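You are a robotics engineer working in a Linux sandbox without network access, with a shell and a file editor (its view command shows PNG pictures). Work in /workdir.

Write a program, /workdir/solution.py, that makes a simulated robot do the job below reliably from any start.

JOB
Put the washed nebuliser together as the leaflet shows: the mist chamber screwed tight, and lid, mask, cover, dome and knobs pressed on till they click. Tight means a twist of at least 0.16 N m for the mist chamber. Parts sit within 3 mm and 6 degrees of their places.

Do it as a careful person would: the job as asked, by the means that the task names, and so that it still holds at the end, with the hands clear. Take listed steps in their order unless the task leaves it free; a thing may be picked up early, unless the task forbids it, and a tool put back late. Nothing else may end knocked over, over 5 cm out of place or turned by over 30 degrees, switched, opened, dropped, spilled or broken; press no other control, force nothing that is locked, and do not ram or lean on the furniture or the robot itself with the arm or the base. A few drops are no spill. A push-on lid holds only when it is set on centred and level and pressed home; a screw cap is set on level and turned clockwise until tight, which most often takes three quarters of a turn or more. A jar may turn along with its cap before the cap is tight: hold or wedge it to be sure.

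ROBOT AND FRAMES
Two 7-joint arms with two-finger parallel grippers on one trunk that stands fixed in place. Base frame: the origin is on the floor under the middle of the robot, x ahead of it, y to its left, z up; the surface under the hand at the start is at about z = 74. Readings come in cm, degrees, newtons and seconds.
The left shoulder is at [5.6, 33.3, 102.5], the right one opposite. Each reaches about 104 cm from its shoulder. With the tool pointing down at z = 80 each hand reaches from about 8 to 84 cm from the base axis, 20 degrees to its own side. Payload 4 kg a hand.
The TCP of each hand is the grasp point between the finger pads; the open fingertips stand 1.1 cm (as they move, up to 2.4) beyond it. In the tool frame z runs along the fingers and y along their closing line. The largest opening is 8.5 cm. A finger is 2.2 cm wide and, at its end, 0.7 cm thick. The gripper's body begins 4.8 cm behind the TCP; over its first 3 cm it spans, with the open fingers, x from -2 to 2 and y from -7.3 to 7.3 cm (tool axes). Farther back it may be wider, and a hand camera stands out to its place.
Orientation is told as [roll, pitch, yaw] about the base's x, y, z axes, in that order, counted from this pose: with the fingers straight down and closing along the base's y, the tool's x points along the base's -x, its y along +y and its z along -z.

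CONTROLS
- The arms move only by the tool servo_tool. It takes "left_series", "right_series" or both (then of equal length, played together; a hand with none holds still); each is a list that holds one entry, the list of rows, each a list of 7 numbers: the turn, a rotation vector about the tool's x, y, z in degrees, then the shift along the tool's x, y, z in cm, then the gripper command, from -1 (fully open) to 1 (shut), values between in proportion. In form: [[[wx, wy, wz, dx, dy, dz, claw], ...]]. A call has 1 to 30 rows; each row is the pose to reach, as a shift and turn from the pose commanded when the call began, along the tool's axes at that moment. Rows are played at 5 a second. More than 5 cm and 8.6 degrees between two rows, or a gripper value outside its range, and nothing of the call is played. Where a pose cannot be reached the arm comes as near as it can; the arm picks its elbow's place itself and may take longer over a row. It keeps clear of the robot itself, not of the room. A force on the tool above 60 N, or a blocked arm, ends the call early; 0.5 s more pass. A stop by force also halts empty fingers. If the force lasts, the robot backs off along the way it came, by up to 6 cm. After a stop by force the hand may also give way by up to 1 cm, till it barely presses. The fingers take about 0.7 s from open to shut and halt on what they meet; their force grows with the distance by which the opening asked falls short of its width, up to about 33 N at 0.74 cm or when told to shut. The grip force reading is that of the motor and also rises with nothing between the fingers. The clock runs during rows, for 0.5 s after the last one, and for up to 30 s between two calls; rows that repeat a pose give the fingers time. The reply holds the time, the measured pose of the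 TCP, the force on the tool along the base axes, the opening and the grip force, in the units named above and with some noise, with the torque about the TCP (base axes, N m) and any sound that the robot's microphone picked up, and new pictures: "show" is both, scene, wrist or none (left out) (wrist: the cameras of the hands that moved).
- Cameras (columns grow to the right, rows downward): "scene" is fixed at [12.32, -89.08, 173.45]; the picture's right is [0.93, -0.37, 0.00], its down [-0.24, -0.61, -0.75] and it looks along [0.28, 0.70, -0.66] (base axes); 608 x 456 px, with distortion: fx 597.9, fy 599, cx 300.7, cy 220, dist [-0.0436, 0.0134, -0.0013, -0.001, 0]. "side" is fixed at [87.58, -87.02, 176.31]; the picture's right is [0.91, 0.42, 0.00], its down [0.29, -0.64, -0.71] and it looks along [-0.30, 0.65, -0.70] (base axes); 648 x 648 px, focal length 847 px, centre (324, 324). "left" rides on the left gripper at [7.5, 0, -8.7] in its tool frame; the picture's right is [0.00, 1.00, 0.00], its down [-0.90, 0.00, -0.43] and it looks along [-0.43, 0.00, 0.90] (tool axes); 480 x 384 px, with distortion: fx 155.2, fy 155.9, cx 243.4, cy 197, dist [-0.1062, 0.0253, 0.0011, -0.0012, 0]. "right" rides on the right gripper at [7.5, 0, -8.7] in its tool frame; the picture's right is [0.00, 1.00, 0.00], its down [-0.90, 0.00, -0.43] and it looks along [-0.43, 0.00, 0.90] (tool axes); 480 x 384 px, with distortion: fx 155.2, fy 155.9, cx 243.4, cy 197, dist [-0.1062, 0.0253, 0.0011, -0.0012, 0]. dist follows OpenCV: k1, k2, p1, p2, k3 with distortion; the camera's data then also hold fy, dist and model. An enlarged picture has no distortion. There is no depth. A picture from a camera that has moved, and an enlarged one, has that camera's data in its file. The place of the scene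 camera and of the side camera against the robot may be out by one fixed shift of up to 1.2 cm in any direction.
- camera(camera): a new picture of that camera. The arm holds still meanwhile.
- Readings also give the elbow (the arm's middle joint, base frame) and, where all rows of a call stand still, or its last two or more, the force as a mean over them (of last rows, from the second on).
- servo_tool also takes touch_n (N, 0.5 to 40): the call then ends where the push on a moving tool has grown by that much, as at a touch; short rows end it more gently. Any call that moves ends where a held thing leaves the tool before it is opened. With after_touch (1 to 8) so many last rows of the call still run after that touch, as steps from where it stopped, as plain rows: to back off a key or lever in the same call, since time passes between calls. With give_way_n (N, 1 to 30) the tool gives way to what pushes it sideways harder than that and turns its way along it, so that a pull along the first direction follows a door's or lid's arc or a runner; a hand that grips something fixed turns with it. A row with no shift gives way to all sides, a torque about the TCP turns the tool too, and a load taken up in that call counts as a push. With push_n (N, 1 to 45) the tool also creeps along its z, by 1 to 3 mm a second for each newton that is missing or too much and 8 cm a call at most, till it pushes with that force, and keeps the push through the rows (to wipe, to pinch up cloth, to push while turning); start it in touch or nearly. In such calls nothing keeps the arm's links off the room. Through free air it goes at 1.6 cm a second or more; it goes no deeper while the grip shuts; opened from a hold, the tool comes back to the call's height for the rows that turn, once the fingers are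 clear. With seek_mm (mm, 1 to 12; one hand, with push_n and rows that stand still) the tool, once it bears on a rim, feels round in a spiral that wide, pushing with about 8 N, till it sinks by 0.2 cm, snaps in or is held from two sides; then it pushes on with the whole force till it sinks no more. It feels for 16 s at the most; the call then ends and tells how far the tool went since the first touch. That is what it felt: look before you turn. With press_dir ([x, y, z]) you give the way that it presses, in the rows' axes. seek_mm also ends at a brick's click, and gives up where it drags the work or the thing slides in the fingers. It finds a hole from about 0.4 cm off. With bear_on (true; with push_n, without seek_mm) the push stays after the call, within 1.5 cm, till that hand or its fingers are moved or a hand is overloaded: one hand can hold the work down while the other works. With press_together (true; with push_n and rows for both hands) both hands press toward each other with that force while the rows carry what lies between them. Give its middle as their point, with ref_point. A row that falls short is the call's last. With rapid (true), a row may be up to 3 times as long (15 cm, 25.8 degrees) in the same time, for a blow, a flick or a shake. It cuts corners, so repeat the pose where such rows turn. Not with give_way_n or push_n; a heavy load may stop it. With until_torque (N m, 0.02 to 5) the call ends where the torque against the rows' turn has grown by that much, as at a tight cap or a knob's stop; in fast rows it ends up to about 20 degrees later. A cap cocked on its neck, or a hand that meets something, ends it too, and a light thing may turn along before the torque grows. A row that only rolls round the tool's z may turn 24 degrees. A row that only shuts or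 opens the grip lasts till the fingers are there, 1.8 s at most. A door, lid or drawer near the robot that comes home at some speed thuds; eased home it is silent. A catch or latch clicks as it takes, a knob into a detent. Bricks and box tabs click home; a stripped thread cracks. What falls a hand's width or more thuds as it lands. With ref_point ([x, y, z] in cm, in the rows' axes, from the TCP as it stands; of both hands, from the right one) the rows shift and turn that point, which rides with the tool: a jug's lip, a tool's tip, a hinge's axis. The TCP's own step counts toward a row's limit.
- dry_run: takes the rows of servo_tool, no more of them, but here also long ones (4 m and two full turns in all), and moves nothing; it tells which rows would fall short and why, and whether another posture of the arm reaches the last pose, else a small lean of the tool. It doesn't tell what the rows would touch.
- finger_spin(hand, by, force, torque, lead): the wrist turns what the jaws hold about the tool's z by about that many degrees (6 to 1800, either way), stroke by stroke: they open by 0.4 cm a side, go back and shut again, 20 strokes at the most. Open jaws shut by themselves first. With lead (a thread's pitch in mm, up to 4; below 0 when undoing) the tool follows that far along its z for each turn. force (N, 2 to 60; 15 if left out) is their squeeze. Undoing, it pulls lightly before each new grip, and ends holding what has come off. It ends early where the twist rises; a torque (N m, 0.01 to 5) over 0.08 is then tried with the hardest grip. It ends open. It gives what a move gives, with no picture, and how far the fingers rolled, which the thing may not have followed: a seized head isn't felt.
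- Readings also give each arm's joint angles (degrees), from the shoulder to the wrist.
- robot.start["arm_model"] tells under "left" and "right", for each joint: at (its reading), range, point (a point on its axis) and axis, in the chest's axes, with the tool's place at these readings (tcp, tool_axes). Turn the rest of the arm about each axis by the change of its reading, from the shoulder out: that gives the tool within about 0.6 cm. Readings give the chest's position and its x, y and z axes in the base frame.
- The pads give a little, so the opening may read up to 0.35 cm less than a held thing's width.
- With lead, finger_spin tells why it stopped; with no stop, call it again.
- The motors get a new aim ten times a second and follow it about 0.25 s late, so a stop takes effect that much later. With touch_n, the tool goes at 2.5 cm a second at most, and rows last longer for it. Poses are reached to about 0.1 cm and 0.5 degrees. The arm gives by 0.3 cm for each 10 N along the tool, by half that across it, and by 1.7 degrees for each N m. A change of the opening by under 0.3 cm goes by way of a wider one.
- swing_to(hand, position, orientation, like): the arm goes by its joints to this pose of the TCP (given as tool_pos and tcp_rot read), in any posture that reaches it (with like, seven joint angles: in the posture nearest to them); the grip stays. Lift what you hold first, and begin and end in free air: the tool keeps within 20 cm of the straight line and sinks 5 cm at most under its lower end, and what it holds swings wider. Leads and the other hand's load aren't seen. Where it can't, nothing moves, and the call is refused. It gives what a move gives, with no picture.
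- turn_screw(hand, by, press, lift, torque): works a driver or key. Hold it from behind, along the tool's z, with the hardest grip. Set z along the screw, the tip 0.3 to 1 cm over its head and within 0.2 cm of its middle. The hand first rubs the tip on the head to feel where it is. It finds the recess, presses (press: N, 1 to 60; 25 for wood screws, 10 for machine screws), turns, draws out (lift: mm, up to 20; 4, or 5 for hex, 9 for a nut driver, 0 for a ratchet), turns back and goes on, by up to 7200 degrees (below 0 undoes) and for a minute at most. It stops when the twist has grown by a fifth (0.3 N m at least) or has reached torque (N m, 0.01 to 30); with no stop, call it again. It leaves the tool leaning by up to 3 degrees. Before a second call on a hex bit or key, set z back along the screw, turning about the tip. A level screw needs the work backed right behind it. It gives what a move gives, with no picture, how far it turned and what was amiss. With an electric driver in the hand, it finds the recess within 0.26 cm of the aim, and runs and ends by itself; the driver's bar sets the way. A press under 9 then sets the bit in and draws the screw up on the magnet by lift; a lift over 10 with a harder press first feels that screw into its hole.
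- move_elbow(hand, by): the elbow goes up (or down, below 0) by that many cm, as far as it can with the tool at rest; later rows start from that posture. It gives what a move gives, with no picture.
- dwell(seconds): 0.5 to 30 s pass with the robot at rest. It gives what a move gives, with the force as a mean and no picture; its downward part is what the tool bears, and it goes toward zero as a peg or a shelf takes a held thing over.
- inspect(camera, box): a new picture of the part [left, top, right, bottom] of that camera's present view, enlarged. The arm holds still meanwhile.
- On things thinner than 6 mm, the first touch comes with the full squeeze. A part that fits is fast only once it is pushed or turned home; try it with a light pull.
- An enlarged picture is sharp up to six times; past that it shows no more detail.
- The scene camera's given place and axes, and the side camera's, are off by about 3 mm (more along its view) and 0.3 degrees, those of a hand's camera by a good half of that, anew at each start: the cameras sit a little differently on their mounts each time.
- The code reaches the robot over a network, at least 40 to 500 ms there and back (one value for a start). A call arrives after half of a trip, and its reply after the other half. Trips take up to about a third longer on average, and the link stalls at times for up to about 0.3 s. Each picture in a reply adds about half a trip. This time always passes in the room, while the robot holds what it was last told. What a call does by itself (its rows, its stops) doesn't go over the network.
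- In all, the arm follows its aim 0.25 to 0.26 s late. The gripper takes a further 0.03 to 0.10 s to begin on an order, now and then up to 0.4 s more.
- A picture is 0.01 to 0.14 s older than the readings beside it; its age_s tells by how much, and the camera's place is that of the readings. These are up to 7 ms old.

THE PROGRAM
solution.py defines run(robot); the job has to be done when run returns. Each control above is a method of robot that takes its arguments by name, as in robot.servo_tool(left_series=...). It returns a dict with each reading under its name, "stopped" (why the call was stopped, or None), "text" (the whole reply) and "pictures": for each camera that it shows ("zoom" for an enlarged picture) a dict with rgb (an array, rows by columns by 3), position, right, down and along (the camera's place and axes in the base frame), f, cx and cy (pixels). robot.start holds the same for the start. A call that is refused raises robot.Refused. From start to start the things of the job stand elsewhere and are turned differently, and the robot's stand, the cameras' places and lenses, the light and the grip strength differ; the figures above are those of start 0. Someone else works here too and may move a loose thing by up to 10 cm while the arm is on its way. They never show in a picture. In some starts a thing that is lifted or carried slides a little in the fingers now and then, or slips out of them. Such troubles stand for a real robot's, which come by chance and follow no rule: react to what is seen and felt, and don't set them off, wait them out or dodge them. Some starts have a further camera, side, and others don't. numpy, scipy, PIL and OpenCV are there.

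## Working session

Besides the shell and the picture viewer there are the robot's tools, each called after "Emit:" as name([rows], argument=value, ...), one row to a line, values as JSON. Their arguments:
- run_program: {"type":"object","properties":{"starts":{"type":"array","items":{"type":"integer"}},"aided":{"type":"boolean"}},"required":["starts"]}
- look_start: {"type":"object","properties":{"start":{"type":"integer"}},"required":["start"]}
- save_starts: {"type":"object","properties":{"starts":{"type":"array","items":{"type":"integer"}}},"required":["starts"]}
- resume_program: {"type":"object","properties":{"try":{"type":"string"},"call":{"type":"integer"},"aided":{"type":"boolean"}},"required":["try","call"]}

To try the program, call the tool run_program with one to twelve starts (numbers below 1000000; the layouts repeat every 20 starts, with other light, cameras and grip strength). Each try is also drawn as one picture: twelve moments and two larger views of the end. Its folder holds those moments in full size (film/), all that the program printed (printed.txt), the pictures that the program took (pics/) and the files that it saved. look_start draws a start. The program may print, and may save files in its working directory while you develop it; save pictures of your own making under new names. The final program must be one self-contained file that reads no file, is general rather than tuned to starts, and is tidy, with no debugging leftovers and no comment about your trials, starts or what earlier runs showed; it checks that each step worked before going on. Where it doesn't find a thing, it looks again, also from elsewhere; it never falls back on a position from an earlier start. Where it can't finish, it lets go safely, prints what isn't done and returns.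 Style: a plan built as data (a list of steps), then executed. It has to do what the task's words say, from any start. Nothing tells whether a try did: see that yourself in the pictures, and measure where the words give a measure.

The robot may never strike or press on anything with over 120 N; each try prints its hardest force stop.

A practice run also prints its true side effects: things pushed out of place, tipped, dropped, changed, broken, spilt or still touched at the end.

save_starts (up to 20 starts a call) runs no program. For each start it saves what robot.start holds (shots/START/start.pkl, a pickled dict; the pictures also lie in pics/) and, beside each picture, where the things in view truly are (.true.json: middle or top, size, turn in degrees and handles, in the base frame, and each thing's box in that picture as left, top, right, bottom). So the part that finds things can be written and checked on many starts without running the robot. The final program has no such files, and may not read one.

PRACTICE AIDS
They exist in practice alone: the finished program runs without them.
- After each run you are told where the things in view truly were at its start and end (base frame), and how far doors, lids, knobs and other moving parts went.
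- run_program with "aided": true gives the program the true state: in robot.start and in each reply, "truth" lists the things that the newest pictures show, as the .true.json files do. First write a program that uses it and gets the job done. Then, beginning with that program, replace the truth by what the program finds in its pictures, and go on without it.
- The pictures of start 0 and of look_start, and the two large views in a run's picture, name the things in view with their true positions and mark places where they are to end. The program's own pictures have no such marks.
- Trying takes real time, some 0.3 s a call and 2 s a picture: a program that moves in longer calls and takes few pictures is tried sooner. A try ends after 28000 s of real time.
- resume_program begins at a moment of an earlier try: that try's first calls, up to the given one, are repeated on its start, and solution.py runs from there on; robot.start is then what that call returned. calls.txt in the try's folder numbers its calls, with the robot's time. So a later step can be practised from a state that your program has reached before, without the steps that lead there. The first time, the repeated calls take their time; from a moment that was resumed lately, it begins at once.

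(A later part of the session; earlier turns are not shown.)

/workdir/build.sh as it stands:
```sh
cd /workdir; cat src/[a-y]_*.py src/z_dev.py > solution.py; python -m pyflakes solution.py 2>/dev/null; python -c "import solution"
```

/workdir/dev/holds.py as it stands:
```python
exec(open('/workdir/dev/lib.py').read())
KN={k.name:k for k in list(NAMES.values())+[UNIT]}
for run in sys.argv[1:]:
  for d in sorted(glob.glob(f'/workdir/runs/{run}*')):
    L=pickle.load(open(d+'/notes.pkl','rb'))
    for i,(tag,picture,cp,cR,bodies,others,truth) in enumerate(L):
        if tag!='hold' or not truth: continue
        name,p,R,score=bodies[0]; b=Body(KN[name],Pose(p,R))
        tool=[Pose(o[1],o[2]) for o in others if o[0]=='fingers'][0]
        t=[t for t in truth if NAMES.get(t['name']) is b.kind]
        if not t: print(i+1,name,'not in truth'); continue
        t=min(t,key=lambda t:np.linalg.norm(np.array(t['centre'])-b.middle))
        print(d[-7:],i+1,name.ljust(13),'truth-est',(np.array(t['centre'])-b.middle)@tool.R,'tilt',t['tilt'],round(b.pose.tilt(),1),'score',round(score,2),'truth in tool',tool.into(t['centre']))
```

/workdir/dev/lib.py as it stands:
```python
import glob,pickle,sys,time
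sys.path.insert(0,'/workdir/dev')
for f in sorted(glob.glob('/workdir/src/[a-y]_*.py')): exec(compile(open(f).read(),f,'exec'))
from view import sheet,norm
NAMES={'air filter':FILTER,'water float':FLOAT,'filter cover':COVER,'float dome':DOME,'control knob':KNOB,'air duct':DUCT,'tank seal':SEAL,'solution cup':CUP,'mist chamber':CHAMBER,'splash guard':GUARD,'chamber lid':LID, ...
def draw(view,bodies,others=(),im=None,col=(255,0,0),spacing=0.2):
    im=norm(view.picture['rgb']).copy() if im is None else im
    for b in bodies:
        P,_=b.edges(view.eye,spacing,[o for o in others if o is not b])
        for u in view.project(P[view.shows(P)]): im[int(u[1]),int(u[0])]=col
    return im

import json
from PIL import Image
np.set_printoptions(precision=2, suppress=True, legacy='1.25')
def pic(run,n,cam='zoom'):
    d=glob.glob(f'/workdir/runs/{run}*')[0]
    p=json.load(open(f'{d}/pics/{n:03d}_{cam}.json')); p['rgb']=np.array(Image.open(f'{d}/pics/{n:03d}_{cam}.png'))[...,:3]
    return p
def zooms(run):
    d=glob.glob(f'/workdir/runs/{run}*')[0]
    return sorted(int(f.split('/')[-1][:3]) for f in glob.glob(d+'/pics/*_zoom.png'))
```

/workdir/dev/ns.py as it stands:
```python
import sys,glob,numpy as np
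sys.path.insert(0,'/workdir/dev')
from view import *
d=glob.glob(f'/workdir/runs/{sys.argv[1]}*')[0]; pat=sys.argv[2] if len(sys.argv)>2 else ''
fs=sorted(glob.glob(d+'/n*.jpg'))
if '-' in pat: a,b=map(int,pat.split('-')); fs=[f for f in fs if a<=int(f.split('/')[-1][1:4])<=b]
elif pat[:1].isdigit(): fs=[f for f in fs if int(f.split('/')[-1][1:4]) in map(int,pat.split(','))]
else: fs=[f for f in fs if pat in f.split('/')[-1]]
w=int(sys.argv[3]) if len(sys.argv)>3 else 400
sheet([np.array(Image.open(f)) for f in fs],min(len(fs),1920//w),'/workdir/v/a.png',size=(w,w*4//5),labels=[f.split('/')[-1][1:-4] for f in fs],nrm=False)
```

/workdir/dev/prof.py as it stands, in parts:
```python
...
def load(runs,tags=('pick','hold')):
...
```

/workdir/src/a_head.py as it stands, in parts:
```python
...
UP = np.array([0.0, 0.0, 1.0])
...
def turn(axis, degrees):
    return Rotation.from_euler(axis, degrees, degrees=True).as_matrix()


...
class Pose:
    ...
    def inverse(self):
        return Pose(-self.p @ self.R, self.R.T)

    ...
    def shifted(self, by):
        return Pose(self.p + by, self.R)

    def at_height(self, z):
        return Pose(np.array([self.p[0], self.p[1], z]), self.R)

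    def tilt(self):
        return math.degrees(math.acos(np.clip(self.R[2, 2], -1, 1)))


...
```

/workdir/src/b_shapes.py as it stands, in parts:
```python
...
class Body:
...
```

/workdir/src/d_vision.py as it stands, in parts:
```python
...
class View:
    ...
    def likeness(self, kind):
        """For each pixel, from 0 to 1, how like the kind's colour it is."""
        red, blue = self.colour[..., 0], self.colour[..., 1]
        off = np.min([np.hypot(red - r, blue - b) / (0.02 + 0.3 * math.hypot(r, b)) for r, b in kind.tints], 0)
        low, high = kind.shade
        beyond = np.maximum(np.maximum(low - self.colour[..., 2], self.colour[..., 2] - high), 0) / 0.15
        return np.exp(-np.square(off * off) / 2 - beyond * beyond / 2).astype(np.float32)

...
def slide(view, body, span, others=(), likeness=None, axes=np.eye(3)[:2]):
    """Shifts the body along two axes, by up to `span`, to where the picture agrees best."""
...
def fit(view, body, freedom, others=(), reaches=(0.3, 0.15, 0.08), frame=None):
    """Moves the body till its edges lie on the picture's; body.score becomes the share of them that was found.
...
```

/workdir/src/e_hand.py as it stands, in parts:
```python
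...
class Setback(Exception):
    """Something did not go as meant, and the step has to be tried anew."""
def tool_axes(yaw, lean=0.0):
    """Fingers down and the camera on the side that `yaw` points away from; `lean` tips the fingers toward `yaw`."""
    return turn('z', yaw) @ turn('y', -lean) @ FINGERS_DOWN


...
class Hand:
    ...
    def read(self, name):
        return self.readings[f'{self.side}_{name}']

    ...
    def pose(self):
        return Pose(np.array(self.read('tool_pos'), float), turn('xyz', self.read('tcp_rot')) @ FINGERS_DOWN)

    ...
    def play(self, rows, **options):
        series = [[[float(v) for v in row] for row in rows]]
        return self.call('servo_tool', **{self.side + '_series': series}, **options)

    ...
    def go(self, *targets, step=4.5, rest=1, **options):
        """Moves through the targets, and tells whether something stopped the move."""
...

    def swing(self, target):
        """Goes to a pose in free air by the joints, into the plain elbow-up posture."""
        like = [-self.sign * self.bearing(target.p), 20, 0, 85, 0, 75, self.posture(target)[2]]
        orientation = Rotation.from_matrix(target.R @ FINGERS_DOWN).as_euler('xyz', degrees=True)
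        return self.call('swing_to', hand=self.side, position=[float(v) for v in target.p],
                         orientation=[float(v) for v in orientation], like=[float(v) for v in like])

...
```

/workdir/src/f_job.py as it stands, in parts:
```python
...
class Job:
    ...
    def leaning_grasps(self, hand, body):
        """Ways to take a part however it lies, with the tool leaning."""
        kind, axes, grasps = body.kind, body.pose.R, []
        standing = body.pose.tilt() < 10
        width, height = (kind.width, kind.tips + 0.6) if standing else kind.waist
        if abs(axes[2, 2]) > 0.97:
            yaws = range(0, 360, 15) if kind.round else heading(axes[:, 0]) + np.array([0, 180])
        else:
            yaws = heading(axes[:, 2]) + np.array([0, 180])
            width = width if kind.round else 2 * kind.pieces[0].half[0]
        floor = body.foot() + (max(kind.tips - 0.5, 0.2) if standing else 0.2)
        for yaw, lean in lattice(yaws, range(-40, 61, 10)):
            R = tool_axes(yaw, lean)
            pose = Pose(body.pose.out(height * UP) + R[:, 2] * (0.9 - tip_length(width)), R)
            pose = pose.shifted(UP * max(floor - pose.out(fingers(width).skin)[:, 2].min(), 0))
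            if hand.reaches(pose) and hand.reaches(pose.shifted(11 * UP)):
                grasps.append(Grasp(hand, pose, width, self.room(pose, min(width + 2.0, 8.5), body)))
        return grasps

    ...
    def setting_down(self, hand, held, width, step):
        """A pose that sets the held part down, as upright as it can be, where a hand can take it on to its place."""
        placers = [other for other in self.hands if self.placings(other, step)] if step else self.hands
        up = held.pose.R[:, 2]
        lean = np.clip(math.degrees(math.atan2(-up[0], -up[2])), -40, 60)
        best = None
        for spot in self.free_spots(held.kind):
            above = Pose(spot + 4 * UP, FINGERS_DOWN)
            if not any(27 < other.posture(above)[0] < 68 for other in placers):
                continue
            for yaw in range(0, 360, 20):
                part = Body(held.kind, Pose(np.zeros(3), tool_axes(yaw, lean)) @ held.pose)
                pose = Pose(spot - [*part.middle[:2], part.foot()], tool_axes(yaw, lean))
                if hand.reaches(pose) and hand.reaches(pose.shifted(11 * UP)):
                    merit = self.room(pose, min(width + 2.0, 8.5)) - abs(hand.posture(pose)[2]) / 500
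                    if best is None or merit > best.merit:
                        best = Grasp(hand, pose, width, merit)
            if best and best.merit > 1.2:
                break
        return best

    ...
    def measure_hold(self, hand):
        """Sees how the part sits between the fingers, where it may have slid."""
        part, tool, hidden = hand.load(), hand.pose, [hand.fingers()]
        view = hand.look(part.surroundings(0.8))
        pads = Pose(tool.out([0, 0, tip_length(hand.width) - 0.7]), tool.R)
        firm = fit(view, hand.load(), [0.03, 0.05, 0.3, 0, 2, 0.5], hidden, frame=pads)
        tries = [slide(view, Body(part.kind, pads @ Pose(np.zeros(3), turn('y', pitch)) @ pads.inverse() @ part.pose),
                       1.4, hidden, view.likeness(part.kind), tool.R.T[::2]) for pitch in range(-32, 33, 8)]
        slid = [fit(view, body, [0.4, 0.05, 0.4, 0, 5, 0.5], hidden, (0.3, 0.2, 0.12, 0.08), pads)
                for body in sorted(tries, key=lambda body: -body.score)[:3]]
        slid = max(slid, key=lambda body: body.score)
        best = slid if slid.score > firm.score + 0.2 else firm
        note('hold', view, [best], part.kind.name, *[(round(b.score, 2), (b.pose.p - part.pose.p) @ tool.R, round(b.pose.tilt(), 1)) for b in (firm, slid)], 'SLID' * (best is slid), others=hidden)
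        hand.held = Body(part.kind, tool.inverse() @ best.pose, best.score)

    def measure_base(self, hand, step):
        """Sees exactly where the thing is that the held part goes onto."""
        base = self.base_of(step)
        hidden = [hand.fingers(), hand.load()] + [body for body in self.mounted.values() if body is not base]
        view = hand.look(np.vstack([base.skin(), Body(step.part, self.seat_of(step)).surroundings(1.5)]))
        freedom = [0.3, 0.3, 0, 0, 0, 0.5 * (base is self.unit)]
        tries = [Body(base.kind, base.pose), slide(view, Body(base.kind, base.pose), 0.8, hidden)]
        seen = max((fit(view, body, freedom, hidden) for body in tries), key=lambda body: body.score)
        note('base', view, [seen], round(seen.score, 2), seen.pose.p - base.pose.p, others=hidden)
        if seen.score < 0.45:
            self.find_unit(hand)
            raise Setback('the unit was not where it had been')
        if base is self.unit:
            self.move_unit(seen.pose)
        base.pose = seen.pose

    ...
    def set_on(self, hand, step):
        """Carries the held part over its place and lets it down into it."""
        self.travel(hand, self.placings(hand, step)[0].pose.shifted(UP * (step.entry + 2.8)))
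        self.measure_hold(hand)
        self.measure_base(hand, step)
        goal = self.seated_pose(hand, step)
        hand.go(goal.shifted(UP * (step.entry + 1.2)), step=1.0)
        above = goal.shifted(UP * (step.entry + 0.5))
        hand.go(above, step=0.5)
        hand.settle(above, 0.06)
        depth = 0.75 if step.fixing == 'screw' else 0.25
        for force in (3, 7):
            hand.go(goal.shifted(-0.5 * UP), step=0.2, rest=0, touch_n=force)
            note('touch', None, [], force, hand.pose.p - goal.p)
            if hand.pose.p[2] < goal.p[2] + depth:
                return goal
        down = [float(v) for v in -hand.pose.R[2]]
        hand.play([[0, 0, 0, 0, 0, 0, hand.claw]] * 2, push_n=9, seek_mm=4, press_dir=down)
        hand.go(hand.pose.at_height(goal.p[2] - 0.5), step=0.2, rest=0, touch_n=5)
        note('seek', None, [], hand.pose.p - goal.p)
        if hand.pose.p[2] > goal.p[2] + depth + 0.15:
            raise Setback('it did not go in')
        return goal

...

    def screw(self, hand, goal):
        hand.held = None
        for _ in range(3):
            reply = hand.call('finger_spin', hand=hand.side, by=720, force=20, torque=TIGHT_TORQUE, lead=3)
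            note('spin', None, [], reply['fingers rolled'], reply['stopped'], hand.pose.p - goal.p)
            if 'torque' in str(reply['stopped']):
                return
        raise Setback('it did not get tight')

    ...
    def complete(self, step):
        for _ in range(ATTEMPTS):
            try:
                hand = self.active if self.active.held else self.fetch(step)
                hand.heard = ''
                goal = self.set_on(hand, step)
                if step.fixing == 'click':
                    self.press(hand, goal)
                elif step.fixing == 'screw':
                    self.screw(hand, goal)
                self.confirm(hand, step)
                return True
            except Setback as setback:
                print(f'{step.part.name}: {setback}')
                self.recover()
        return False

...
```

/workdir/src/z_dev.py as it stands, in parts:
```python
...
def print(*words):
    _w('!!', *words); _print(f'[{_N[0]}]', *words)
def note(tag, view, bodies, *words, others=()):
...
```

```bash
cd /workdir && awk '/#\[29\]/,/#\[35\]/' runs/014_start14/log.txt | cut -c1-330; python dev/ns.py 014_start14 28-35 480
```

```text
#[29] grip 0.9 [-0.06 -0.06  0.02]
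310.0 r servo n=24  -> [58.13, -15.17, 90.09] [-3.1, 18.0, 166.8] F[-0.8, 0.0, -0.2] w2.7 j7=-35.1
314.9 r servo n=20  -> [42.16, -25.19, 89.96] [0.1, -20.1, 20.1] F[0.2, -1.4, -0.3] w2.7 j7=-129.7
320.2 r servo n=7 {'touch_n': 6} -> [41.87, -25.09, 79.42] [0.1, -20.1, 20.2] F[0.3, -0.3, -0.2] w2.7 j7=-52.8
323.2 r servo n=14 {'touch_n': 2.5} -> [41.95, -25.17, 76.75] [0.1, -20.0, 19.7] F[-0.4, 0.4, -0.3] w2.7 j7=-46.1 stopped in row 11 (right hand): TOUCH
324.6 r servo n=2  -> [41.92, -25.18, 76.74] [0.1, -20.0, 19.7] F[-0.9, -0.3, 0.4] w4.7 j7=-46.1
326.4 r servo n=5  -> [41.99, -25.29, 82.27] [0.1, -20.0, 19.7] F[0.2, 0.6, -1.0] w4.7 j7=-70.3
333.1 r servo n=24  -> [42.43, -24.88, 88.01] [-0.1, 0.8, -172.3] F[0.8, -0.2, -0.3] w4.7 j7=-0.4
334.4 r servo n=2  -> [42.46, -24.93, 88.01] [0.3, -0.1, -164.8] F[-0.6, -0.4, -0.2] w4.7 j7=5.7
338.4 r servo n=5 {'touch_n': 6} -> [42.42, -25.05, 80.53] [-0.1, 0.1, -164.9] F[-0.4, -0.5, 0.6] w4.7 j7=7.7
#[30] pick control knob right [(0.69, array([-0.06, -0.02,  0.  ]))] 2.0
340.2 r servo n=2  -> [42.42, -25.1, 79.06] [-0.1, 0.0, -165.4] F[0.6, -0.3, -0.7] w4.7 j7=7.7
342.1 r servo n=4 {'touch_n': 4} -> [42.36, -25.1, 76.82] [-0.1, 0.1, -164.9] F[-0.5, 0.6, 0.1] w4.7 j7=8.3
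343.7 r servo n=2  -> [42.37, -25.1, 76.85] [-0.1, 0.1, -164.9] F[0.4, 0.4, 0.3] w2.67 j7=8.3
#[31] grip 0.99 [ 0.01  0.03 -0.  ]
347.2 r servo n=11  -> [61.39, -8.97, 90.04] [0.2, -0.4, -152.3] F[0.3, 0.5, -0.4] w0.01 j7=5.8 heard: thud stopped in row 11 (right hand): the held thing left the tool; the commanded pose is now the measured one
!! control knob: it left the fingers
349.0 r servo n=5  -> [61.21, -9.12, 94.95] [0.2, -0.4, -152.3] F[-0.7, 1.0, -0.4] w0.01 j7=5.6
351.9 r servo n=10  -> [61.65, -16.41, 101.11] [0.1, 0.1, -90.0] F[1.1, -1.2, 0.3] w0.01 j7=69.3
#[32] search control knob [(0.36, 0, array([ 44.23, -15.85,  74.86])), (0.13, 90, array([ 42.87, -13.62,  75.33]))]
360.8 r servo n=7  -> [44.01, -15.84, 87.81] [-0.2, -0.1, -75.0] F[0.4, -1.1, -0.1] w4.71 j7=70.9
364.7 r servo n=5 {'touch_n': 6} -> [44.41, -15.95, 80.84] [-0.2, -0.1, -75.0] F[0.3, -0.1, -0.5] w4.71 j7=69.6
#[33] pick control knob right [(0.11, array([0.41, 1.9 , 0.  ]))] 0.5
!! control knob: it is not where it was seen
367.1 r servo n=5  -> [44.39, -15.95, 85.81] [0.0, -0.1, -75.0] F[0.0, 0.1, -0.1] w4.71 j7=71.1
369.2 r servo n=6  -> [44.24, -23.43, 100.88] [0.1, 0.2, -90.0] F[-0.1, -0.7, -0.7] w4.71 j7=72.6
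#[34] search control knob [(0.72, 0, array([ 44.24, -15.89,  74.86])), (0.15, 90, array([ 70.23, -10.89,  75.33]))]
377.3 r servo n=6  -> [44.45, -15.9, 88.11] [0.0, 0.1, -75.0] F[-0.6, 0.0, -1.1] w4.71 j7=71.6
381.3 r servo n=5 {'touch_n': 6} -> [44.16, -15.94, 80.61] [0.0, 0.2, -75.0] F[-0.7, -1.0, -0.1] w4.71 j7=68.4
#[35] pick control knob right [(0.1, array([0.47, 1.89, 0.  ]))] 0.5
```

View /workdir/v/a.png

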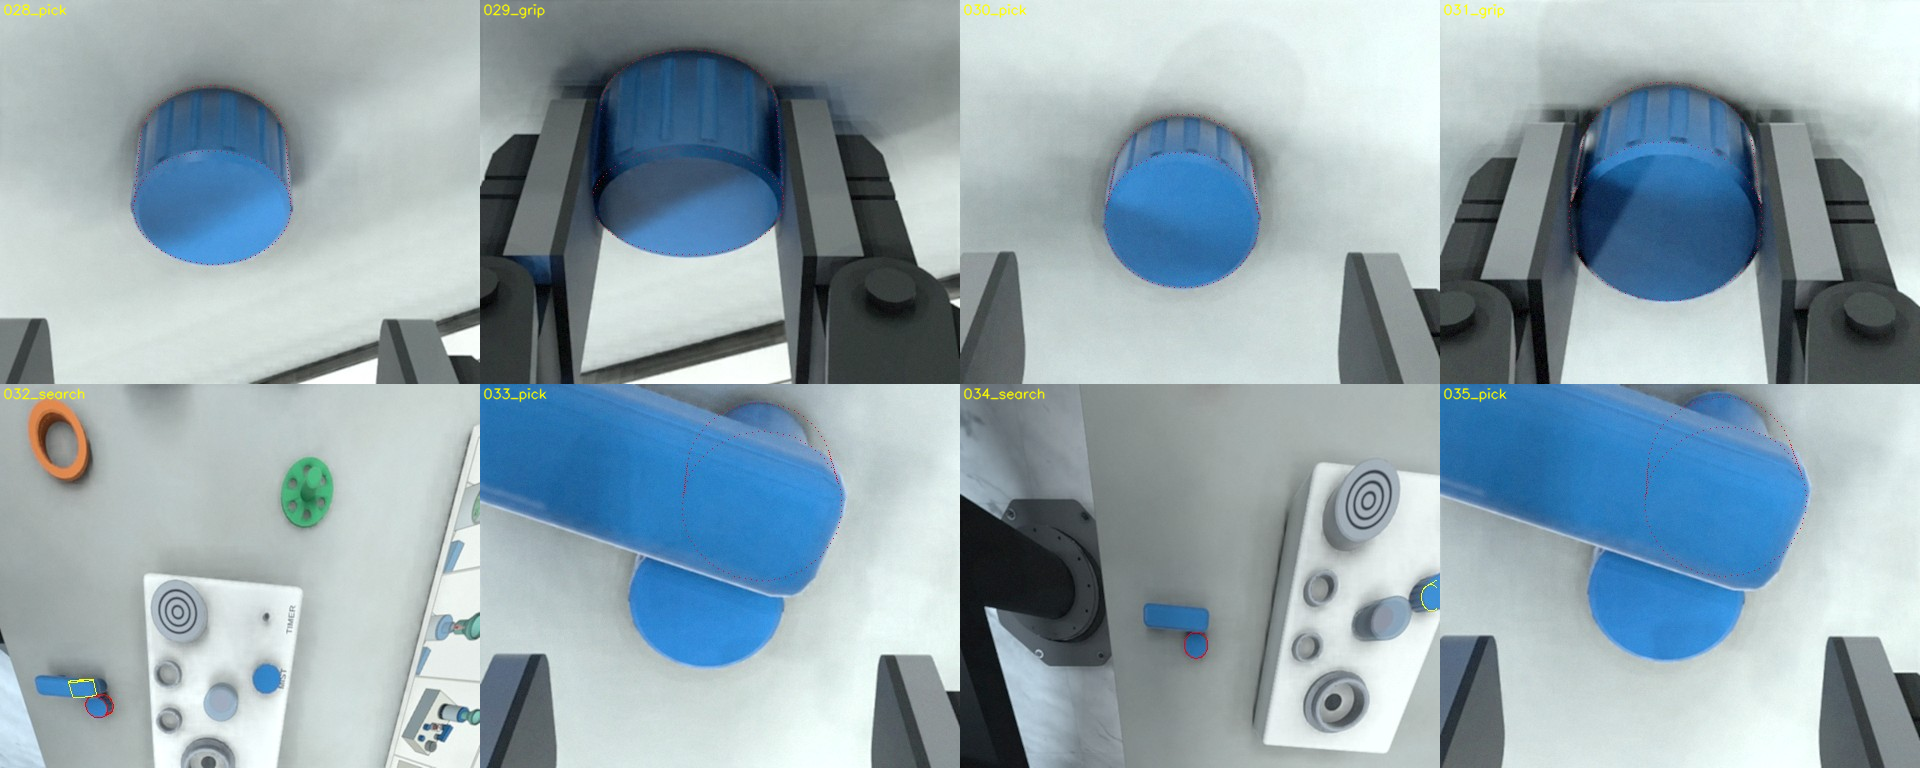

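```bash
cd /workdir && cat > dev/ins.py <<'E'
exec(open('/workdir/dev/lib.py').read())
import re
rows=[]
for d in sorted(glob.glob(f'/workdir/runs/{sys.argv[1]}*')):
    cur=None
    for l in open(d+'/log.txt'):
        m=re.match(r'[\d.]+ ([lr]) servo.*-> \[(.*?)\] \[(.*?)\] F\[(.*?)\]',l)
        if m: side=m.group(1); yaw=float(m.group(3).split(',')[2]); R=tool_axes(yaw); F=np.array(m.group(4).split(','),float)
        if re.match(r'#\[\d+\] hold',l): cur=[d.split('/')[-1][9:],side,l.split()[3][:5],[]]; rows.append(cur)
        m=re.match(r'#    (touch|seek|press) ?(\d*) \[(.*?)\]',l)
        if m:
            o=np.array(m.group(3).split(),float); cur[3].append((m.group(1)[0]+m.group(2),np.round(np.r_[(o@R)[:2],o[2]],2).tolist()))
for name in sorted({r[2] for r in rows}):
    if len(sys.argv)>2 and name not in sys.argv[2:]: continue
    for r in rows:
        if r[2]==name: print(r[2],r[0],r[1],*[f'{a}{b}' for a,b in r[3]])
E
python dev/ins.py 014 filte dome seal duct lid mask
```

```text
dome 0 r t3[0.04, 0.02, 0.07]
dome 14 r t3[-0.06, 0.06, 1.22] t7[-0.02, 0.03, 0.02]
dome 2 r t3[0.04, 0.02, 1.27] t7[0.03, -0.01, 1.23] s[-0.02, -0.03, 0.02]
dome 4 r t3[-0.01, 0.0, 1.19] t7[-0.06, 0.0, -0.0]
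dome 5 r t3[-0.01, -0.02, 0.01]
dome 6 r t3[0.1, -0.02, 1.28] t7[0.12, -0.02, 1.26] s[-0.03, 0.03, -0.05]
dome 7 r t3[0.01, -0.0, 0.03]
dome 8 r t3[0.07, -0.03, 1.29] t7[0.04, -0.01, 1.26] s[-0.03, 0.02, 0.02]
duct 0 r t3[0.0, -0.04, 1.13] t7[-0.02, -0.01, -0.02]
duct 2 l t3[-0.03, 0.02, 0.04]
duct 4 r t3[-0.02, -0.02, 1.12] t7[-0.04, -0.03, 1.1] s[-0.03, -0.13, -0.02]
duct 5 r t3[0.02, 0.01, 0.46] t7[-0.0, -0.04, -0.01]
duct 6 r t3[0.0, -0.05, 0.13]
duct 7 r t3[-0.01, -0.06, 1.23] t7[-0.07, -0.01, 0.06]
duct 8 r t3[-0.01, -0.02, 1.12] t7[-0.0, -0.06, 0.29] s[-0.16, -0.11, 0.14]
filte 0 r t3[0.11, -0.06, 1.2] t7[0.08, -0.06, 1.18] s[0.01, -0.06, 0.03]
filte 14 r t3[0.06, 0.02, 1.14] t7[-0.01, -0.05, 0.1]
filte 2 r t3[0.01, -0.0, 0.08]
filte 4 r t3[0.02, 0.04, 1.19] t7[0.03, 0.02, 1.17] s[0.01, 0.04, 0.11]
filte 5 r t3[0.01, -0.06, 0.02]
filte 6 r t3[0.05, -0.06, 0.12]
filte 7 r t3[0.02, 0.08, 0.04]
filte 8 r t3[0.08, 0.02, 1.24] t7[0.08, 0.01, 1.23] s[-0.32, 0.13, 0.11]
lid 0 l t3[0.03, -0.02, 0.57] t7[0.06, -0.04, 0.27] s[-0.21, 0.15, 0.13]
lid 2 l t3[0.05, 0.01, 0.52] t7[0.03, -0.02, 0.21] p12[0.06, -0.01, 0.1]
lid 4 r t3[0.05, -0.01, 0.22] p12[0.09, -0.0, 0.11]
lid 5 r t3[0.17, -0.11, 0.69] t7[0.06, -0.03, 0.16]
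lid 6 l t3[-0.01, -0.06, 0.66] t7[0.08, -0.01, 0.26] s[-0.09, 0.02, 0.31] p12[0.01, -0.02, 0.11]
lid 7 l t3[0.03, -0.01, 0.21] p12[0.09, 0.01, 0.07]
lid 8 l t3[-0.05, -0.01, 0.6] t7[0.02, -0.01, 0.17] p12[0.03, -0.04, 0.05]
mask 0 l t3[-0.01, 0.03, -0.15]
mask 2 l t3[-0.02, -0.02, 1.85] t7[-0.04, -0.05, -0.13]
mask 4 l t3[-0.1, -0.01, -0.16]
mask 5 r t3[-0.1, -0.01, 2.07] t7[-0.09, -0.06, 1.33] s[-0.01, -0.07, -0.06]
mask 6 l t3[-0.06, -0.04, -0.13]
mask 7 l t3[-0.04, 0.01, -0.13]
mask 8 l t3[0.04, -0.08, -0.11]
seal 0 l t3[-0.05, 0.03, 0.5] t7[-0.15, -0.0, 0.27] s[-0.17, 0.12, -0.06]
seal 2 l t3[0.05, -0.04, 0.64] t7[0.05, -0.04, 0.64] s[-0.03, 0.03, 0.06]
seal 4 l t3[0.07, 0.04, 0.66] t7[0.02, -0.01, 0.6] s[-0.06, -0.06, 0.06]
seal 5 l t3[0.06, 0.01, 0.57] t7[0.01, 0.02, 0.44] s[-0.11, 0.01, -0.03]
seal 6 r t3[-0.05, -0.07, 0.58] t7[-0.03, -0.05, 0.57] s[0.01, -0.03, 0.01]
seal 7 l t3[0.01, -0.02, 0.07]
seal 8 l t3[0.0, 0.0, 0.1]
```

```bash
cd /workdir && tail -52 runs/014_start5/log.txt | grep -v 'servo n=[0-9]*  ->' | cut -c1-400; python - <<'E'
import pickle,glob
for s in (5,6):
    L=pickle.load(open(f'/workdir/runs/014_start{s}/notes.pkl','rb'))
    for l in L[-6:]:
        if l[0]=='check': print([(t['name'],t['centre'],t['tilt'],t['foot_top_z']) for t in l[-1] if t['name'] in('chamber lid','round face mask','mist chamber','splash guard')])
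E
```

```text
572.4 r servo n=18 {'touch_n': 3} -> [56.81, -12.05, 91.54] [0.3, -0.2, -165.1] F[-0.3, 0.0, 0.9] w1.38 j7=-9.2 stopped in row 17 (right hand): TOUCH
#    touch 3 [0.05 0.07 0.16]
#[57] check 0.95 [0.03 0.04 0.13] 1.0
582.1 r servo n=4 {'touch_n': 6} -> [47.99, 16.29, 82.64] [-0.2, 0.1, -134.9] F[0.1, -0.6, 0.0] w4.45 j7=-8.6
#[58] pick chamber lid right [(0.85, array([-0.01,  0.16,  0.  ]))] 2.0
586.1 r servo n=5 {'touch_n': 4} -> [48.06, 16.51, 77.96] [0.3, 0.3, -134.9] F[0.1, -0.7, -0.8] w4.45 j7=-9.2
#[59] grip 0.97 [ 0.04 -0.02  0.  ]
#[60] hold chamber lid (0.96, array([-0.06, -0.03, -0.05]), 0.9) (0.97, array([-0.08, -0.03,  0.  ]), 0.5) 
#[61] base 0.91 [-0.01 -0.    0.  ]
599.8 r servo n=14 {'touch_n': 3} -> [56.8, -12.06, 93.29] [0.2, -0.3, -164.6] F[-0.3, 0.6, 0.5] w2.33 j7=-8.5 stopped in row 10 (right hand): TOUCH
#    touch 3 [0.14 0.15 0.69]
601.4 r servo n=7 {'touch_n': 7} -> [56.71, -12.16, 92.76] [0.1, -0.2, -164.6] F[-1.2, 0.8, -8.3] w2.33 j7=-8.4 heard: snap stopped in row 5 (right hand): TOUCH
#    touch 7 [0.05 0.05 0.16]
#[62] check 0.61 [ 0.11 -0.01  0.01] 2.6
611.6 r servo n=4 {'touch_n': 6} -> [38.09, 6.95, 83.69] [0.0, -0.1, -134.9] F[-0.2, -1.2, 0.6] w7.8 j7=-13.5
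#[63] pick face mask right [(0.51, array([-0.02,  0.05,  0.  ]))] 2.0
615.2 r servo n=5 {'touch_n': 4} -> [38.29, 6.74, 79.73] [0.1, -0.2, -135.2] F[-0.5, 0.3, -0.1] w7.8 j7=-14.1
#[64] grip 0.75 [-0.02 -0.03  0.  ]
#[65] hold face mask (0.74, array([-0.05,  0.06,  0.05]), 0.5) (0.84, array([-0.17,  0.06,  0.15]), 0.4) 
#[66] base 0.66 [-0.   -0.02  0.  ]
626.3 r servo n=15 {'touch_n': 3} -> [56.57, -12.21, 97.82] [-0.3, -0.1, -164.7] F[-0.8, -0.9, 0.1] w5.73 j7=-8.1 stopped in row 5 (right hand): TOUCH
#    touch 3 [-0.1  -0.02  2.07]
628.5 r servo n=13 {'touch_n': 7} -> [56.57, -12.16, 97.08] [-0.2, -0.2, -164.7] F[0.3, -0.8, -0.1] w5.73 j7=-8.2 stopped in row 8 (right hand): TOUCH
#    touch 7 [-0.1   0.03  1.33]
631.1 r servo n=2 {'push_n': 9, 'seek_mm': 4, 'press_dir': [0.003490651415223732, 0.0034906301489807763, 0.9999878153526973]} -> [56.64, -12.14, 95.69] [0.3, 0.3, -164.7] F[-0.1, 0.3, 1.1] w5.73 j7=-8.6 the right tool went since the first touch: [0.02, 0.04, -0.07] heard: snap stopped in row 2 (right hand): it sank and bears again, or is held from two sides; the commanded pose is now the measured 
632.7 r servo n=3 {'touch_n': 5} -> [56.64, -12.13, 95.69] [0.3, 0.3, -164.7] F[-0.1, 0.6, 1.3] w5.73 j7=-8.6 stopped in row 3 (right hand): TOUCH
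#    seek [-0.03  0.06 -0.06]
#[67] check 0.85 [-0.01  0.02 -0.14] 0.1
[('splash guard', [56.8, -12.1, 88.7], 0, [87.1, 90.3]), ('mist chamber', [56.7, -12.2, 85.6], 0, [81.8, 89.3]), ('chamber lid', [56.8, -12.1, 90.7], 10, [88.4, 93.0]), ('round face mask', [38.3, 6.8, 76.7], 0, [74.0, 79.4])]
[('splash guard', [56.8, -12.1, 88.7], 0, [87.1, 90.3]), ('mist chamber', [56.7, -12.2, 85.6], 0, [81.8, 89.3]), ('chamber lid', [56.7, -12.1, 90.4], 0, [88.7, 92.1]), ('round face mask', [56.7, -12.1, 92.7], 0, [90.0, 95.4])]
[('splash guard', [44.9, -1.3, 88.7], 0, [87.1, 90.3]), ('mist chamber', [44.9, -1.3, 85.6], 0, [81.8, 89.3]), ('chamber lid', [44.9, -1.3, 90.3], 0, [88.6, 92.0]), ('round face mask', [49.6, 16.9, 76.7], 0, [74.0, 79.4])]
[('splash guard', [44.9, -1.3, 88.7], 0, [87.1, 90.3]), ('mist chamber', [44.9, -1.3, 85.6], 0, [81.8, 89.3]), ('chamber lid', [44.9, -1.3, 90.3], 0, [88.6, 92.0]), ('round face mask', [44.9, -1.3, 92.5], 0, [89.8, 95.2])]
```

```bash
cd /workdir && awk '/#\[61\]/,/#\[63\]/' runs/014_start5/log.txt | cut -c1-250 | head -12; python dev/ns.py 014_start5 61,62,66,67 480; grep -h 'snap' runs/014_*/log.txt runs/013*/log.txt | grep servo | sed -E 's/.*(touch_n.: [0-9]+|push_n.: [0-9]+).* F(\[[^]]*\]) (w[0-9.]+).*heard: ([a-z, ]*[a-z]) stopped.*/\1 \2 \3 \4/' | cut -c1-90 | sort -k6,6 | awk '{printf "%s; ", $0}'
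```

```text
#[61] base 0.91 [-0.01 -0.    0.  ]
595.8 r servo n=3  -> [56.62, -12.12, 95.47] [0.1, -0.3, -165.1] F[0.0, 0.5, -0.8] w2.33 j7=-9.0
597.1 r servo n=3  -> [56.67, -12.24, 94.7] [0.1, -0.3, -164.6] F[0.0, -0.6, -0.2] w2.33 j7=-8.4
599.8 r servo n=14 {'touch_n': 3} -> [56.8, -12.06, 93.29] [0.2, -0.3, -164.6] F[-0.3, 0.6, 0.5] w2.33 j7=-8.5 stopped in row 10 (right hand): TOUCH
#    touch 3 [0.14 0.15 0.69]
601.4 r servo n=7 {'touch_n': 7} -> [56.71, -12.16, 92.76] [0.1, -0.2, -164.6] F[-1.2, 0.8, -8.3] w2.33 j7=-8.4 heard: snap stopped in row 5 (right hand): TOUCH
#    touch 7 [0.05 0.05 0.16]
603.6 r servo n=2  -> [56.96, -12.15, 93.27] [0.2, 0.7, -164.7] F[-0.6, -0.9, 0.3] w3.24 j7=-8.6 heard: pop
605.3 r servo n=5  -> [56.82, -12.14, 99.05] [0.3, 0.0, -164.7] F[0.9, 0.6, 0.0] w3.24 j7=-8.4
#[62] check 0.61 [ 0.11 -0.01  0.01] 2.6
608.9 r servo n=9  -> [38.24, 6.52, 88.32] [0.1, -0.1, -134.8] F[0.3, 0.5, -0.3] w7.8 j7=-12.4
611.6 r servo n=4 {'touch_n': 6} -> [38.09, 6.95, 83.69] [0.0, -0.1, -134.9] F[-0.2, -1.2, 0.6] w7.8 j7=-13.5
528.9 l servo n=12 {'touch_n': 7} -> [54.83, 6.64, 95.59] [-0.2, 0.2, 149.9] F[0.2, 1.3, 7; 630.7 l servo n=12 {'touch_n': 7} -> [49.56, 0.94, 95.61] [0.2, 0.1, 150.1] F[-2.4, 0.1, 7; touch_n': 12 [1.5, -1.0, -0.2] w2.32 snap; touch_n': 12 [1.7, -2.6, -0.8] w2.33 snap; touch_n': 7 [-1.2, 0.8, -8.3] w2.33 snap; touch_n': 12 [0.8, 0.4, -0.3] w2.35 snap; touch_n': 12 [0.9, -0.4, -0.4] w2.35 snap; touch_n': 5 [1.6, -3.1, -2.5] w2.37 snap; touch_n': 12 [4.1, -2.6, -1.6] w2.38 snap; touch_n': 12 [0.2, -1.2, 0.1] w2.4 snap; touch_n': 12 [0.2, -0.2, -0.6] w2.41 snap; push_n': 9 [-1.5, 0.0, 0.9] w2.61 snap; touch_n': 3 [0.1, -0.2, -2.7] w2.63 snap; touch_n': 3 [0.8, 1.1, -1.9] w2.63 snap; push_n': 9 [-0.2, -0.7, 0.6] w2.64 snap; touch_n':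 7 [-0.8, 0.1, 1.1] w2.64 snap; push_n': 9 [0.2, -0.4, 1.5] w2.65 snap; push_n': 9 [1.7, -0.3, 0.9] w2.65 snap; push_n': 9 [0.0, -1.1, -2.1] w2.66 snap; touch_n': 12 [0.1, -0.1, 0.3] w2.66 snap; touch_n': 3 [-0.3, -2.2, 0.5] w2.66 snap; touch_n': 7 [-0.2, 0.1, 0.1] w2.66 snap; touch_n': 7 [-2.0, 1.0, 1.0] w2.66 snap; touch_n': 3 [-0.8, 0.1, -0.2] w2.67 snap; touch_n': 3 [0.2, 0.6, -2.6] w2.67 snap; touch_n': 7 [2.1, 1.8, 0.2] w2.67 snap; touch_n': 3 [0.0, 0.3, -1.4] w2.68 snap; touch_n': 7 [-0.5, -0.3, -1.4] w2.68 snap; push_n': 9 [-0.4, 0.6, 0.4] w2.69 snap; touch_n': 7 [3.8, -1.0, 0.5] w2.69 snap; touch_n': 7 [-0.2, -0.9, 1.1] w2.7 snap; push_n': 9 [1.0, 0.0, 1.3] w2.71 snap; touch_n': 7 [-2.1, -0.8, 2.3] w3.11 snap; push_n': 9 [0.9, 0.4, 0.1] w3.13 snap; touch_n': 3 [0.4, -0.2, -2.7] w3.13 snap; push_n': 9 [0.9, -0.2, 0.4] w3.14 snap; push_n': 9 [-0.7, -0.4, -0.3] w3.15 snap; touch_n': 7 [-0.2, -0.3, 0.2] w3.15 snap; touch_n': 3 [-0.5, 0.8, -0.6] w3.16 snap; touch_n': 7 [0.1, 0.8, 0.1] w3.16 snap; touch_n': 3 [-0.3, 2.4, 0.3] w3.17 snap; touch_n': 3 [0.2, 1.9, -1.0] w3.19 snap; push_n': 9 [0.2, 0.2, -0.3] w3.2 snap; touch_n': 7 [0.0, -0.8, -0.9] w4.52 snap; touch_n': 12 [-0.2, 0.5, -0.1] w4.53 snap; touch_n': 3 [1.8, -2.0, -0.7] w4.54 snap; touch_n': 3 [0.2, -0.1, -1.7] w4.56 snap; touch_n': 7 [1.8, -2.0, 1.0] w4.56 snap; touch_n': 12 [-0.2, 1.6, 0.4] w4.57 snap; touch_n': 3 [0.3, 0.3, -1.9] w4.58 snap; touch_n': 3 [0.5, 1.5, -1.7] w4.59 snap; touch_n': 12 [-0.3, -0.9, 0.8] w4.6 snap; touch_n': 3 [0.6, -0.7, -2.2] w4.6 snap; touch_n': 3 [0.5, 1.0, -1.6] w4.61 snap; touch_n': 3 [-0.1, -0.5, -2.6] w5.67 snap; touch_n': 3 [-1.0, -0.1, -0.1] w5.69 snap; touch_n': 3 [-0.2, 0.3, -0.2] w5.72 snap; push_n': 9 [-0.1, 0.3, 1.1] w5.73 snap; touch_n': 3 [-1.0, 0.1, -2.0] w5.74 snap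; touch_n': 3 [-1.5, 1.6, -1.4] w5.74 snap; touch_n': 3 [1.3, 0.6, -1.3] w5.81 snap; 
```

View /workdir/v/a.png

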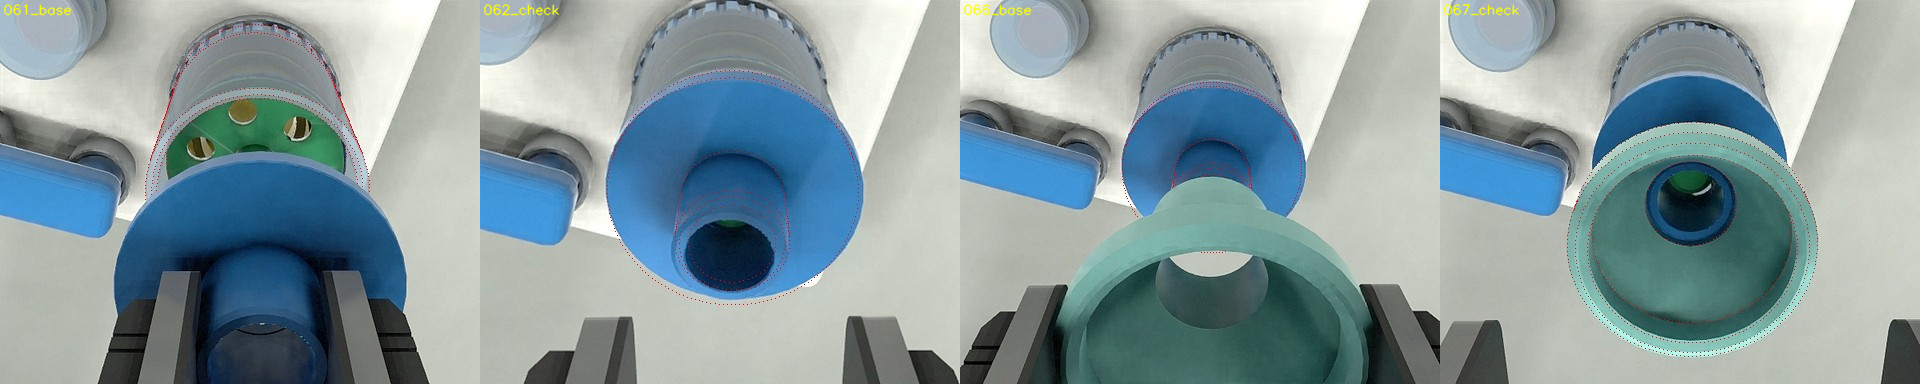

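```bash
cd /workdir && python dev/holds.py 014 > v/h.txt; python - <<'E'
import re,numpy as np
np.set_printoptions(precision=2,suppress=True)
R={}
for l in open('/workdir/v/h.txt'):
    m=re.match(r'(\S+) (\d+) (.*?) +truth-est \[(.*?)\] tilt (\d+) ([\d.]+) score ([\d.]+) truth in tool \[(.*?)\]',l)
    if m: R.setdefault(m[3],[]).append([*map(float,m[4].split()),float(m[5]),float(m[6]),float(m[7]),*map(float,m[8].split())])
for k,v in R.items():
    v=np.array(v); print(k.ljust(13),'err',v[:,:3].mean(0),v[:,:3].std(0),'tilt true',v[:,3].astype(int),'est',v[:,4],'z',v[:,8].min(),v[:,8].max())
E
grep -h -o 'heard: [a-z, ]*' runs/01[234]*/log.txt | sed 's/ stopped.*//; s/ the .*//' | sort | uniq -c
```

```text
air filter    err [ 0.02 -0.03 -0.02] [0.06 0.04 0.04] tilt true [1 0 0 1 0 1 1 1] est [0.7 0.6 0.3 0.7 0.4 0.7 0.9 0.8] z 2.54 2.76
water float   err [ 0.01 -0.02 -0.02] [0.06 0.05 0.06] tilt true [0 0 1 0 1 0 1 0] est [0.3 0.6 0.5 0.3 0.8 0.2 0.4 0.6] z 2.63 2.73
filter cover  err [ 0.01 -0.02 -0.06] [0.04 0.05 0.05] tilt true [0 1 1 0 0 1 0 0] est [0.8 0.7 3.4 0.4 0.6 0.8 0.6 0. ] z 1.45 1.58
float dome    err [ 0.01  0.   -0.03] [0.05 0.03 0.02] tilt true [0 0 0 1 0 0 1 1] est [0.5 0.7 0.2 0.5 0.2 0.5 0.6 1. ] z 1.82 1.92
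control knob  err [-0.02  0.02 -0.02] [0.08 0.06 0.07] tilt true [0 0 0 0 0 0 0 0 0 0 1 0 0 0 0] est [0.4 0.2 3.2 0.3 1.9 1.1 0.9 0.9 0.3 0.7 0.5 1.1 0.9 1.  0.8] z 1.8 2.03
air duct      err [0.06 0.02 0.02] [0.04 0.07 0.07] tilt true [0 0 0 0 0 0 0] est [0.2 1.5 1.4 1.4 1.  2.  2.8] z 2.46 2.88
tank seal     err [ 0.07  0.01 -0.02] [0.06 0.11 0.05] tilt true [0 1 0 0 1 1 0] est [1.  0.6 0.2 0.3 0.6 0.3 0.1] z 2.07 2.25
solution cup  err [ 0.02  0.06 -0.05] [0.05 0.06 0.02] tilt true [0 1 0 0 0 0 1] est [0.4 0.9 0.6 0.6 0.2 0.1 1.1] z 2.97 3.19
mist chamber  err [ 0.05  0.05 -0.  ] [0.09 0.09 0.03] tilt true [1 0 0 0 1 0 0] est [0.8 0.3 0.3 0.4 0.7 0.3 0.3] z 2.62 2.73
splash guard  err [ 0.04 -0.   -0.13] [0.09 0.09 0.04] tilt true [1 0 0 1 1 1 0] est [0.3 1.3 0.9 1.4 0.1 0.4 0.9] z 2.71 2.82
chamber lid   err [-0.06  0.06  0.06] [0.04 0.07 0.03] tilt true [1 0 0 0 0 0 1] est [0.3 0.4 0.3 0.9 0.3 0.4 0.3] z 2.27 2.43
face mask     err [ 0.01  0.03 -0.04] [0.08 0.06 0.04] tilt true [1 0 1 1 0 1 1] est [0.8 0.1 0.7 0.5 0.3 0.6 0.9] z 3.0 3.17
      1 heard: pop
     67 heard: snap
      1 heard: thud
```

```bash
cd /workdir && python - <<'E'
s=open('src/e_hand.py').read()
s=s.replace('''    def swing(self, target):''','''    def push(self, force, **options):
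        """Presses along the fingers with a force."""
        self.play([[0, 0, 0, 0, 0, 0, self.claw]] * 6, push_n=force, **options)

    def clicked(self):
        """Whether a catch was heard to take, and not to let go after that."""
        return self.heard.rfind('snap') > self.heard.rfind('pop')

    def swing(self, target):''')
open('src/e_hand.py','w').write(s)
s=open('src/f_job.py').read()
s=s.replace("-40, 60)","-60, 40)").replace("range(-40, 61, 10)","range(-60, 41, 10)")
a=s.index("        firm = fit(view, hand.load(), [0.03"); b=s.index("    def measure_base")
s=s[:a]+'''        sunk = fit(view, hand.load(), [0.03, 0.05, 0.3, 0, 0, 0.5], hidden, frame=pads)
        tries = [slide(view, Body(part.kind, pads @ Pose(np.zeros(3), turn('y', pitch)) @ pads.inverse() @ part.pose),
                       1.4, hidden, view.likeness(part.kind), tool.R.T[::2]) for pitch in range(-32, 33, 8)]
        turned = [fit(view, body, [0.4, 0.05, 0.4, 0, 5, 0.5], hidden, (0.3, 0.2, 0.12, 0.08), pads)
                  for body in sorted(tries, key=lambda body: -body.score)[:3]]
        best = max([sunk] + turned, key=lambda body: body.score + 0.15 * (body is sunk))
        note('hold', view, [best], part.kind.name, *[(round(b.score, 2), (b.pose.p - part.pose.p) @ tool.R, round(b.pose.tilt(), 1)) for b in (sunk, max(turned, key=lambda b: b.score))], 'SLID' * (best is not sunk), others=hidden)
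        hand.held = Body(part.kind, tool.inverse() @ best.pose, best.score)

'''+s[b:]
a=s.index("        depth = 0.75 if step"); b=s.index("    def screw(")
s=s[:a]+'''        home = goal.p[2] + (0.75 if step.fixing == 'screw' else 0.35)
        hand.go(goal.shifted(-0.5 * UP), step=0.2, rest=0, touch_n=3)
        note('touch', None, [], 3, hand.pose.p - goal.p)
        if hand.pose.p[2] > home:
            hand.go(goal.at_height(hand.pose.p[2] + 0.1), rest=2)
            note('centre', None, [], hand.pose.p - goal.p)
            hand.go(goal.shifted(-0.5 * UP), step=0.15, rest=0, touch_n=7)
            note('touch', None, [], 7, hand.pose.p - goal.p)
        for width in (2, 4):
            if hand.pose.p[2] > home:
                hand.push(9, seek_mm=width)
                note('seek', None, [], hand.pose.p - goal.p)
        if hand.pose.p[2] > home:
            raise Setback('it did not go in')
        return goal

    def press(self, hand, goal, step):
        for force in (12, 20, 30) if step.fixing == 'click' else (6,):
            hand.push(force)
            note('press', None, [], force, hand.pose.p - goal.p, hand.heard)
            if hand.clicked():
                break
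        hand.push(2)
        note('press', None, [], 2, hand.pose.p - goal.p, hand.heard)
        if step.fixing == 'click' and not hand.clicked():
            raise Setback('it did not click')

'''+s[b:]
s=s.replace('''                if step.fixing == 'click':
                    self.press(hand, goal)
                elif step.fixing == 'screw':''','''                self.press(hand, goal, step)
                if step.fixing == 'screw':''')
open('src/f_job.py','w').write(s)
E
sh build.sh
```

```text
(no output)
```

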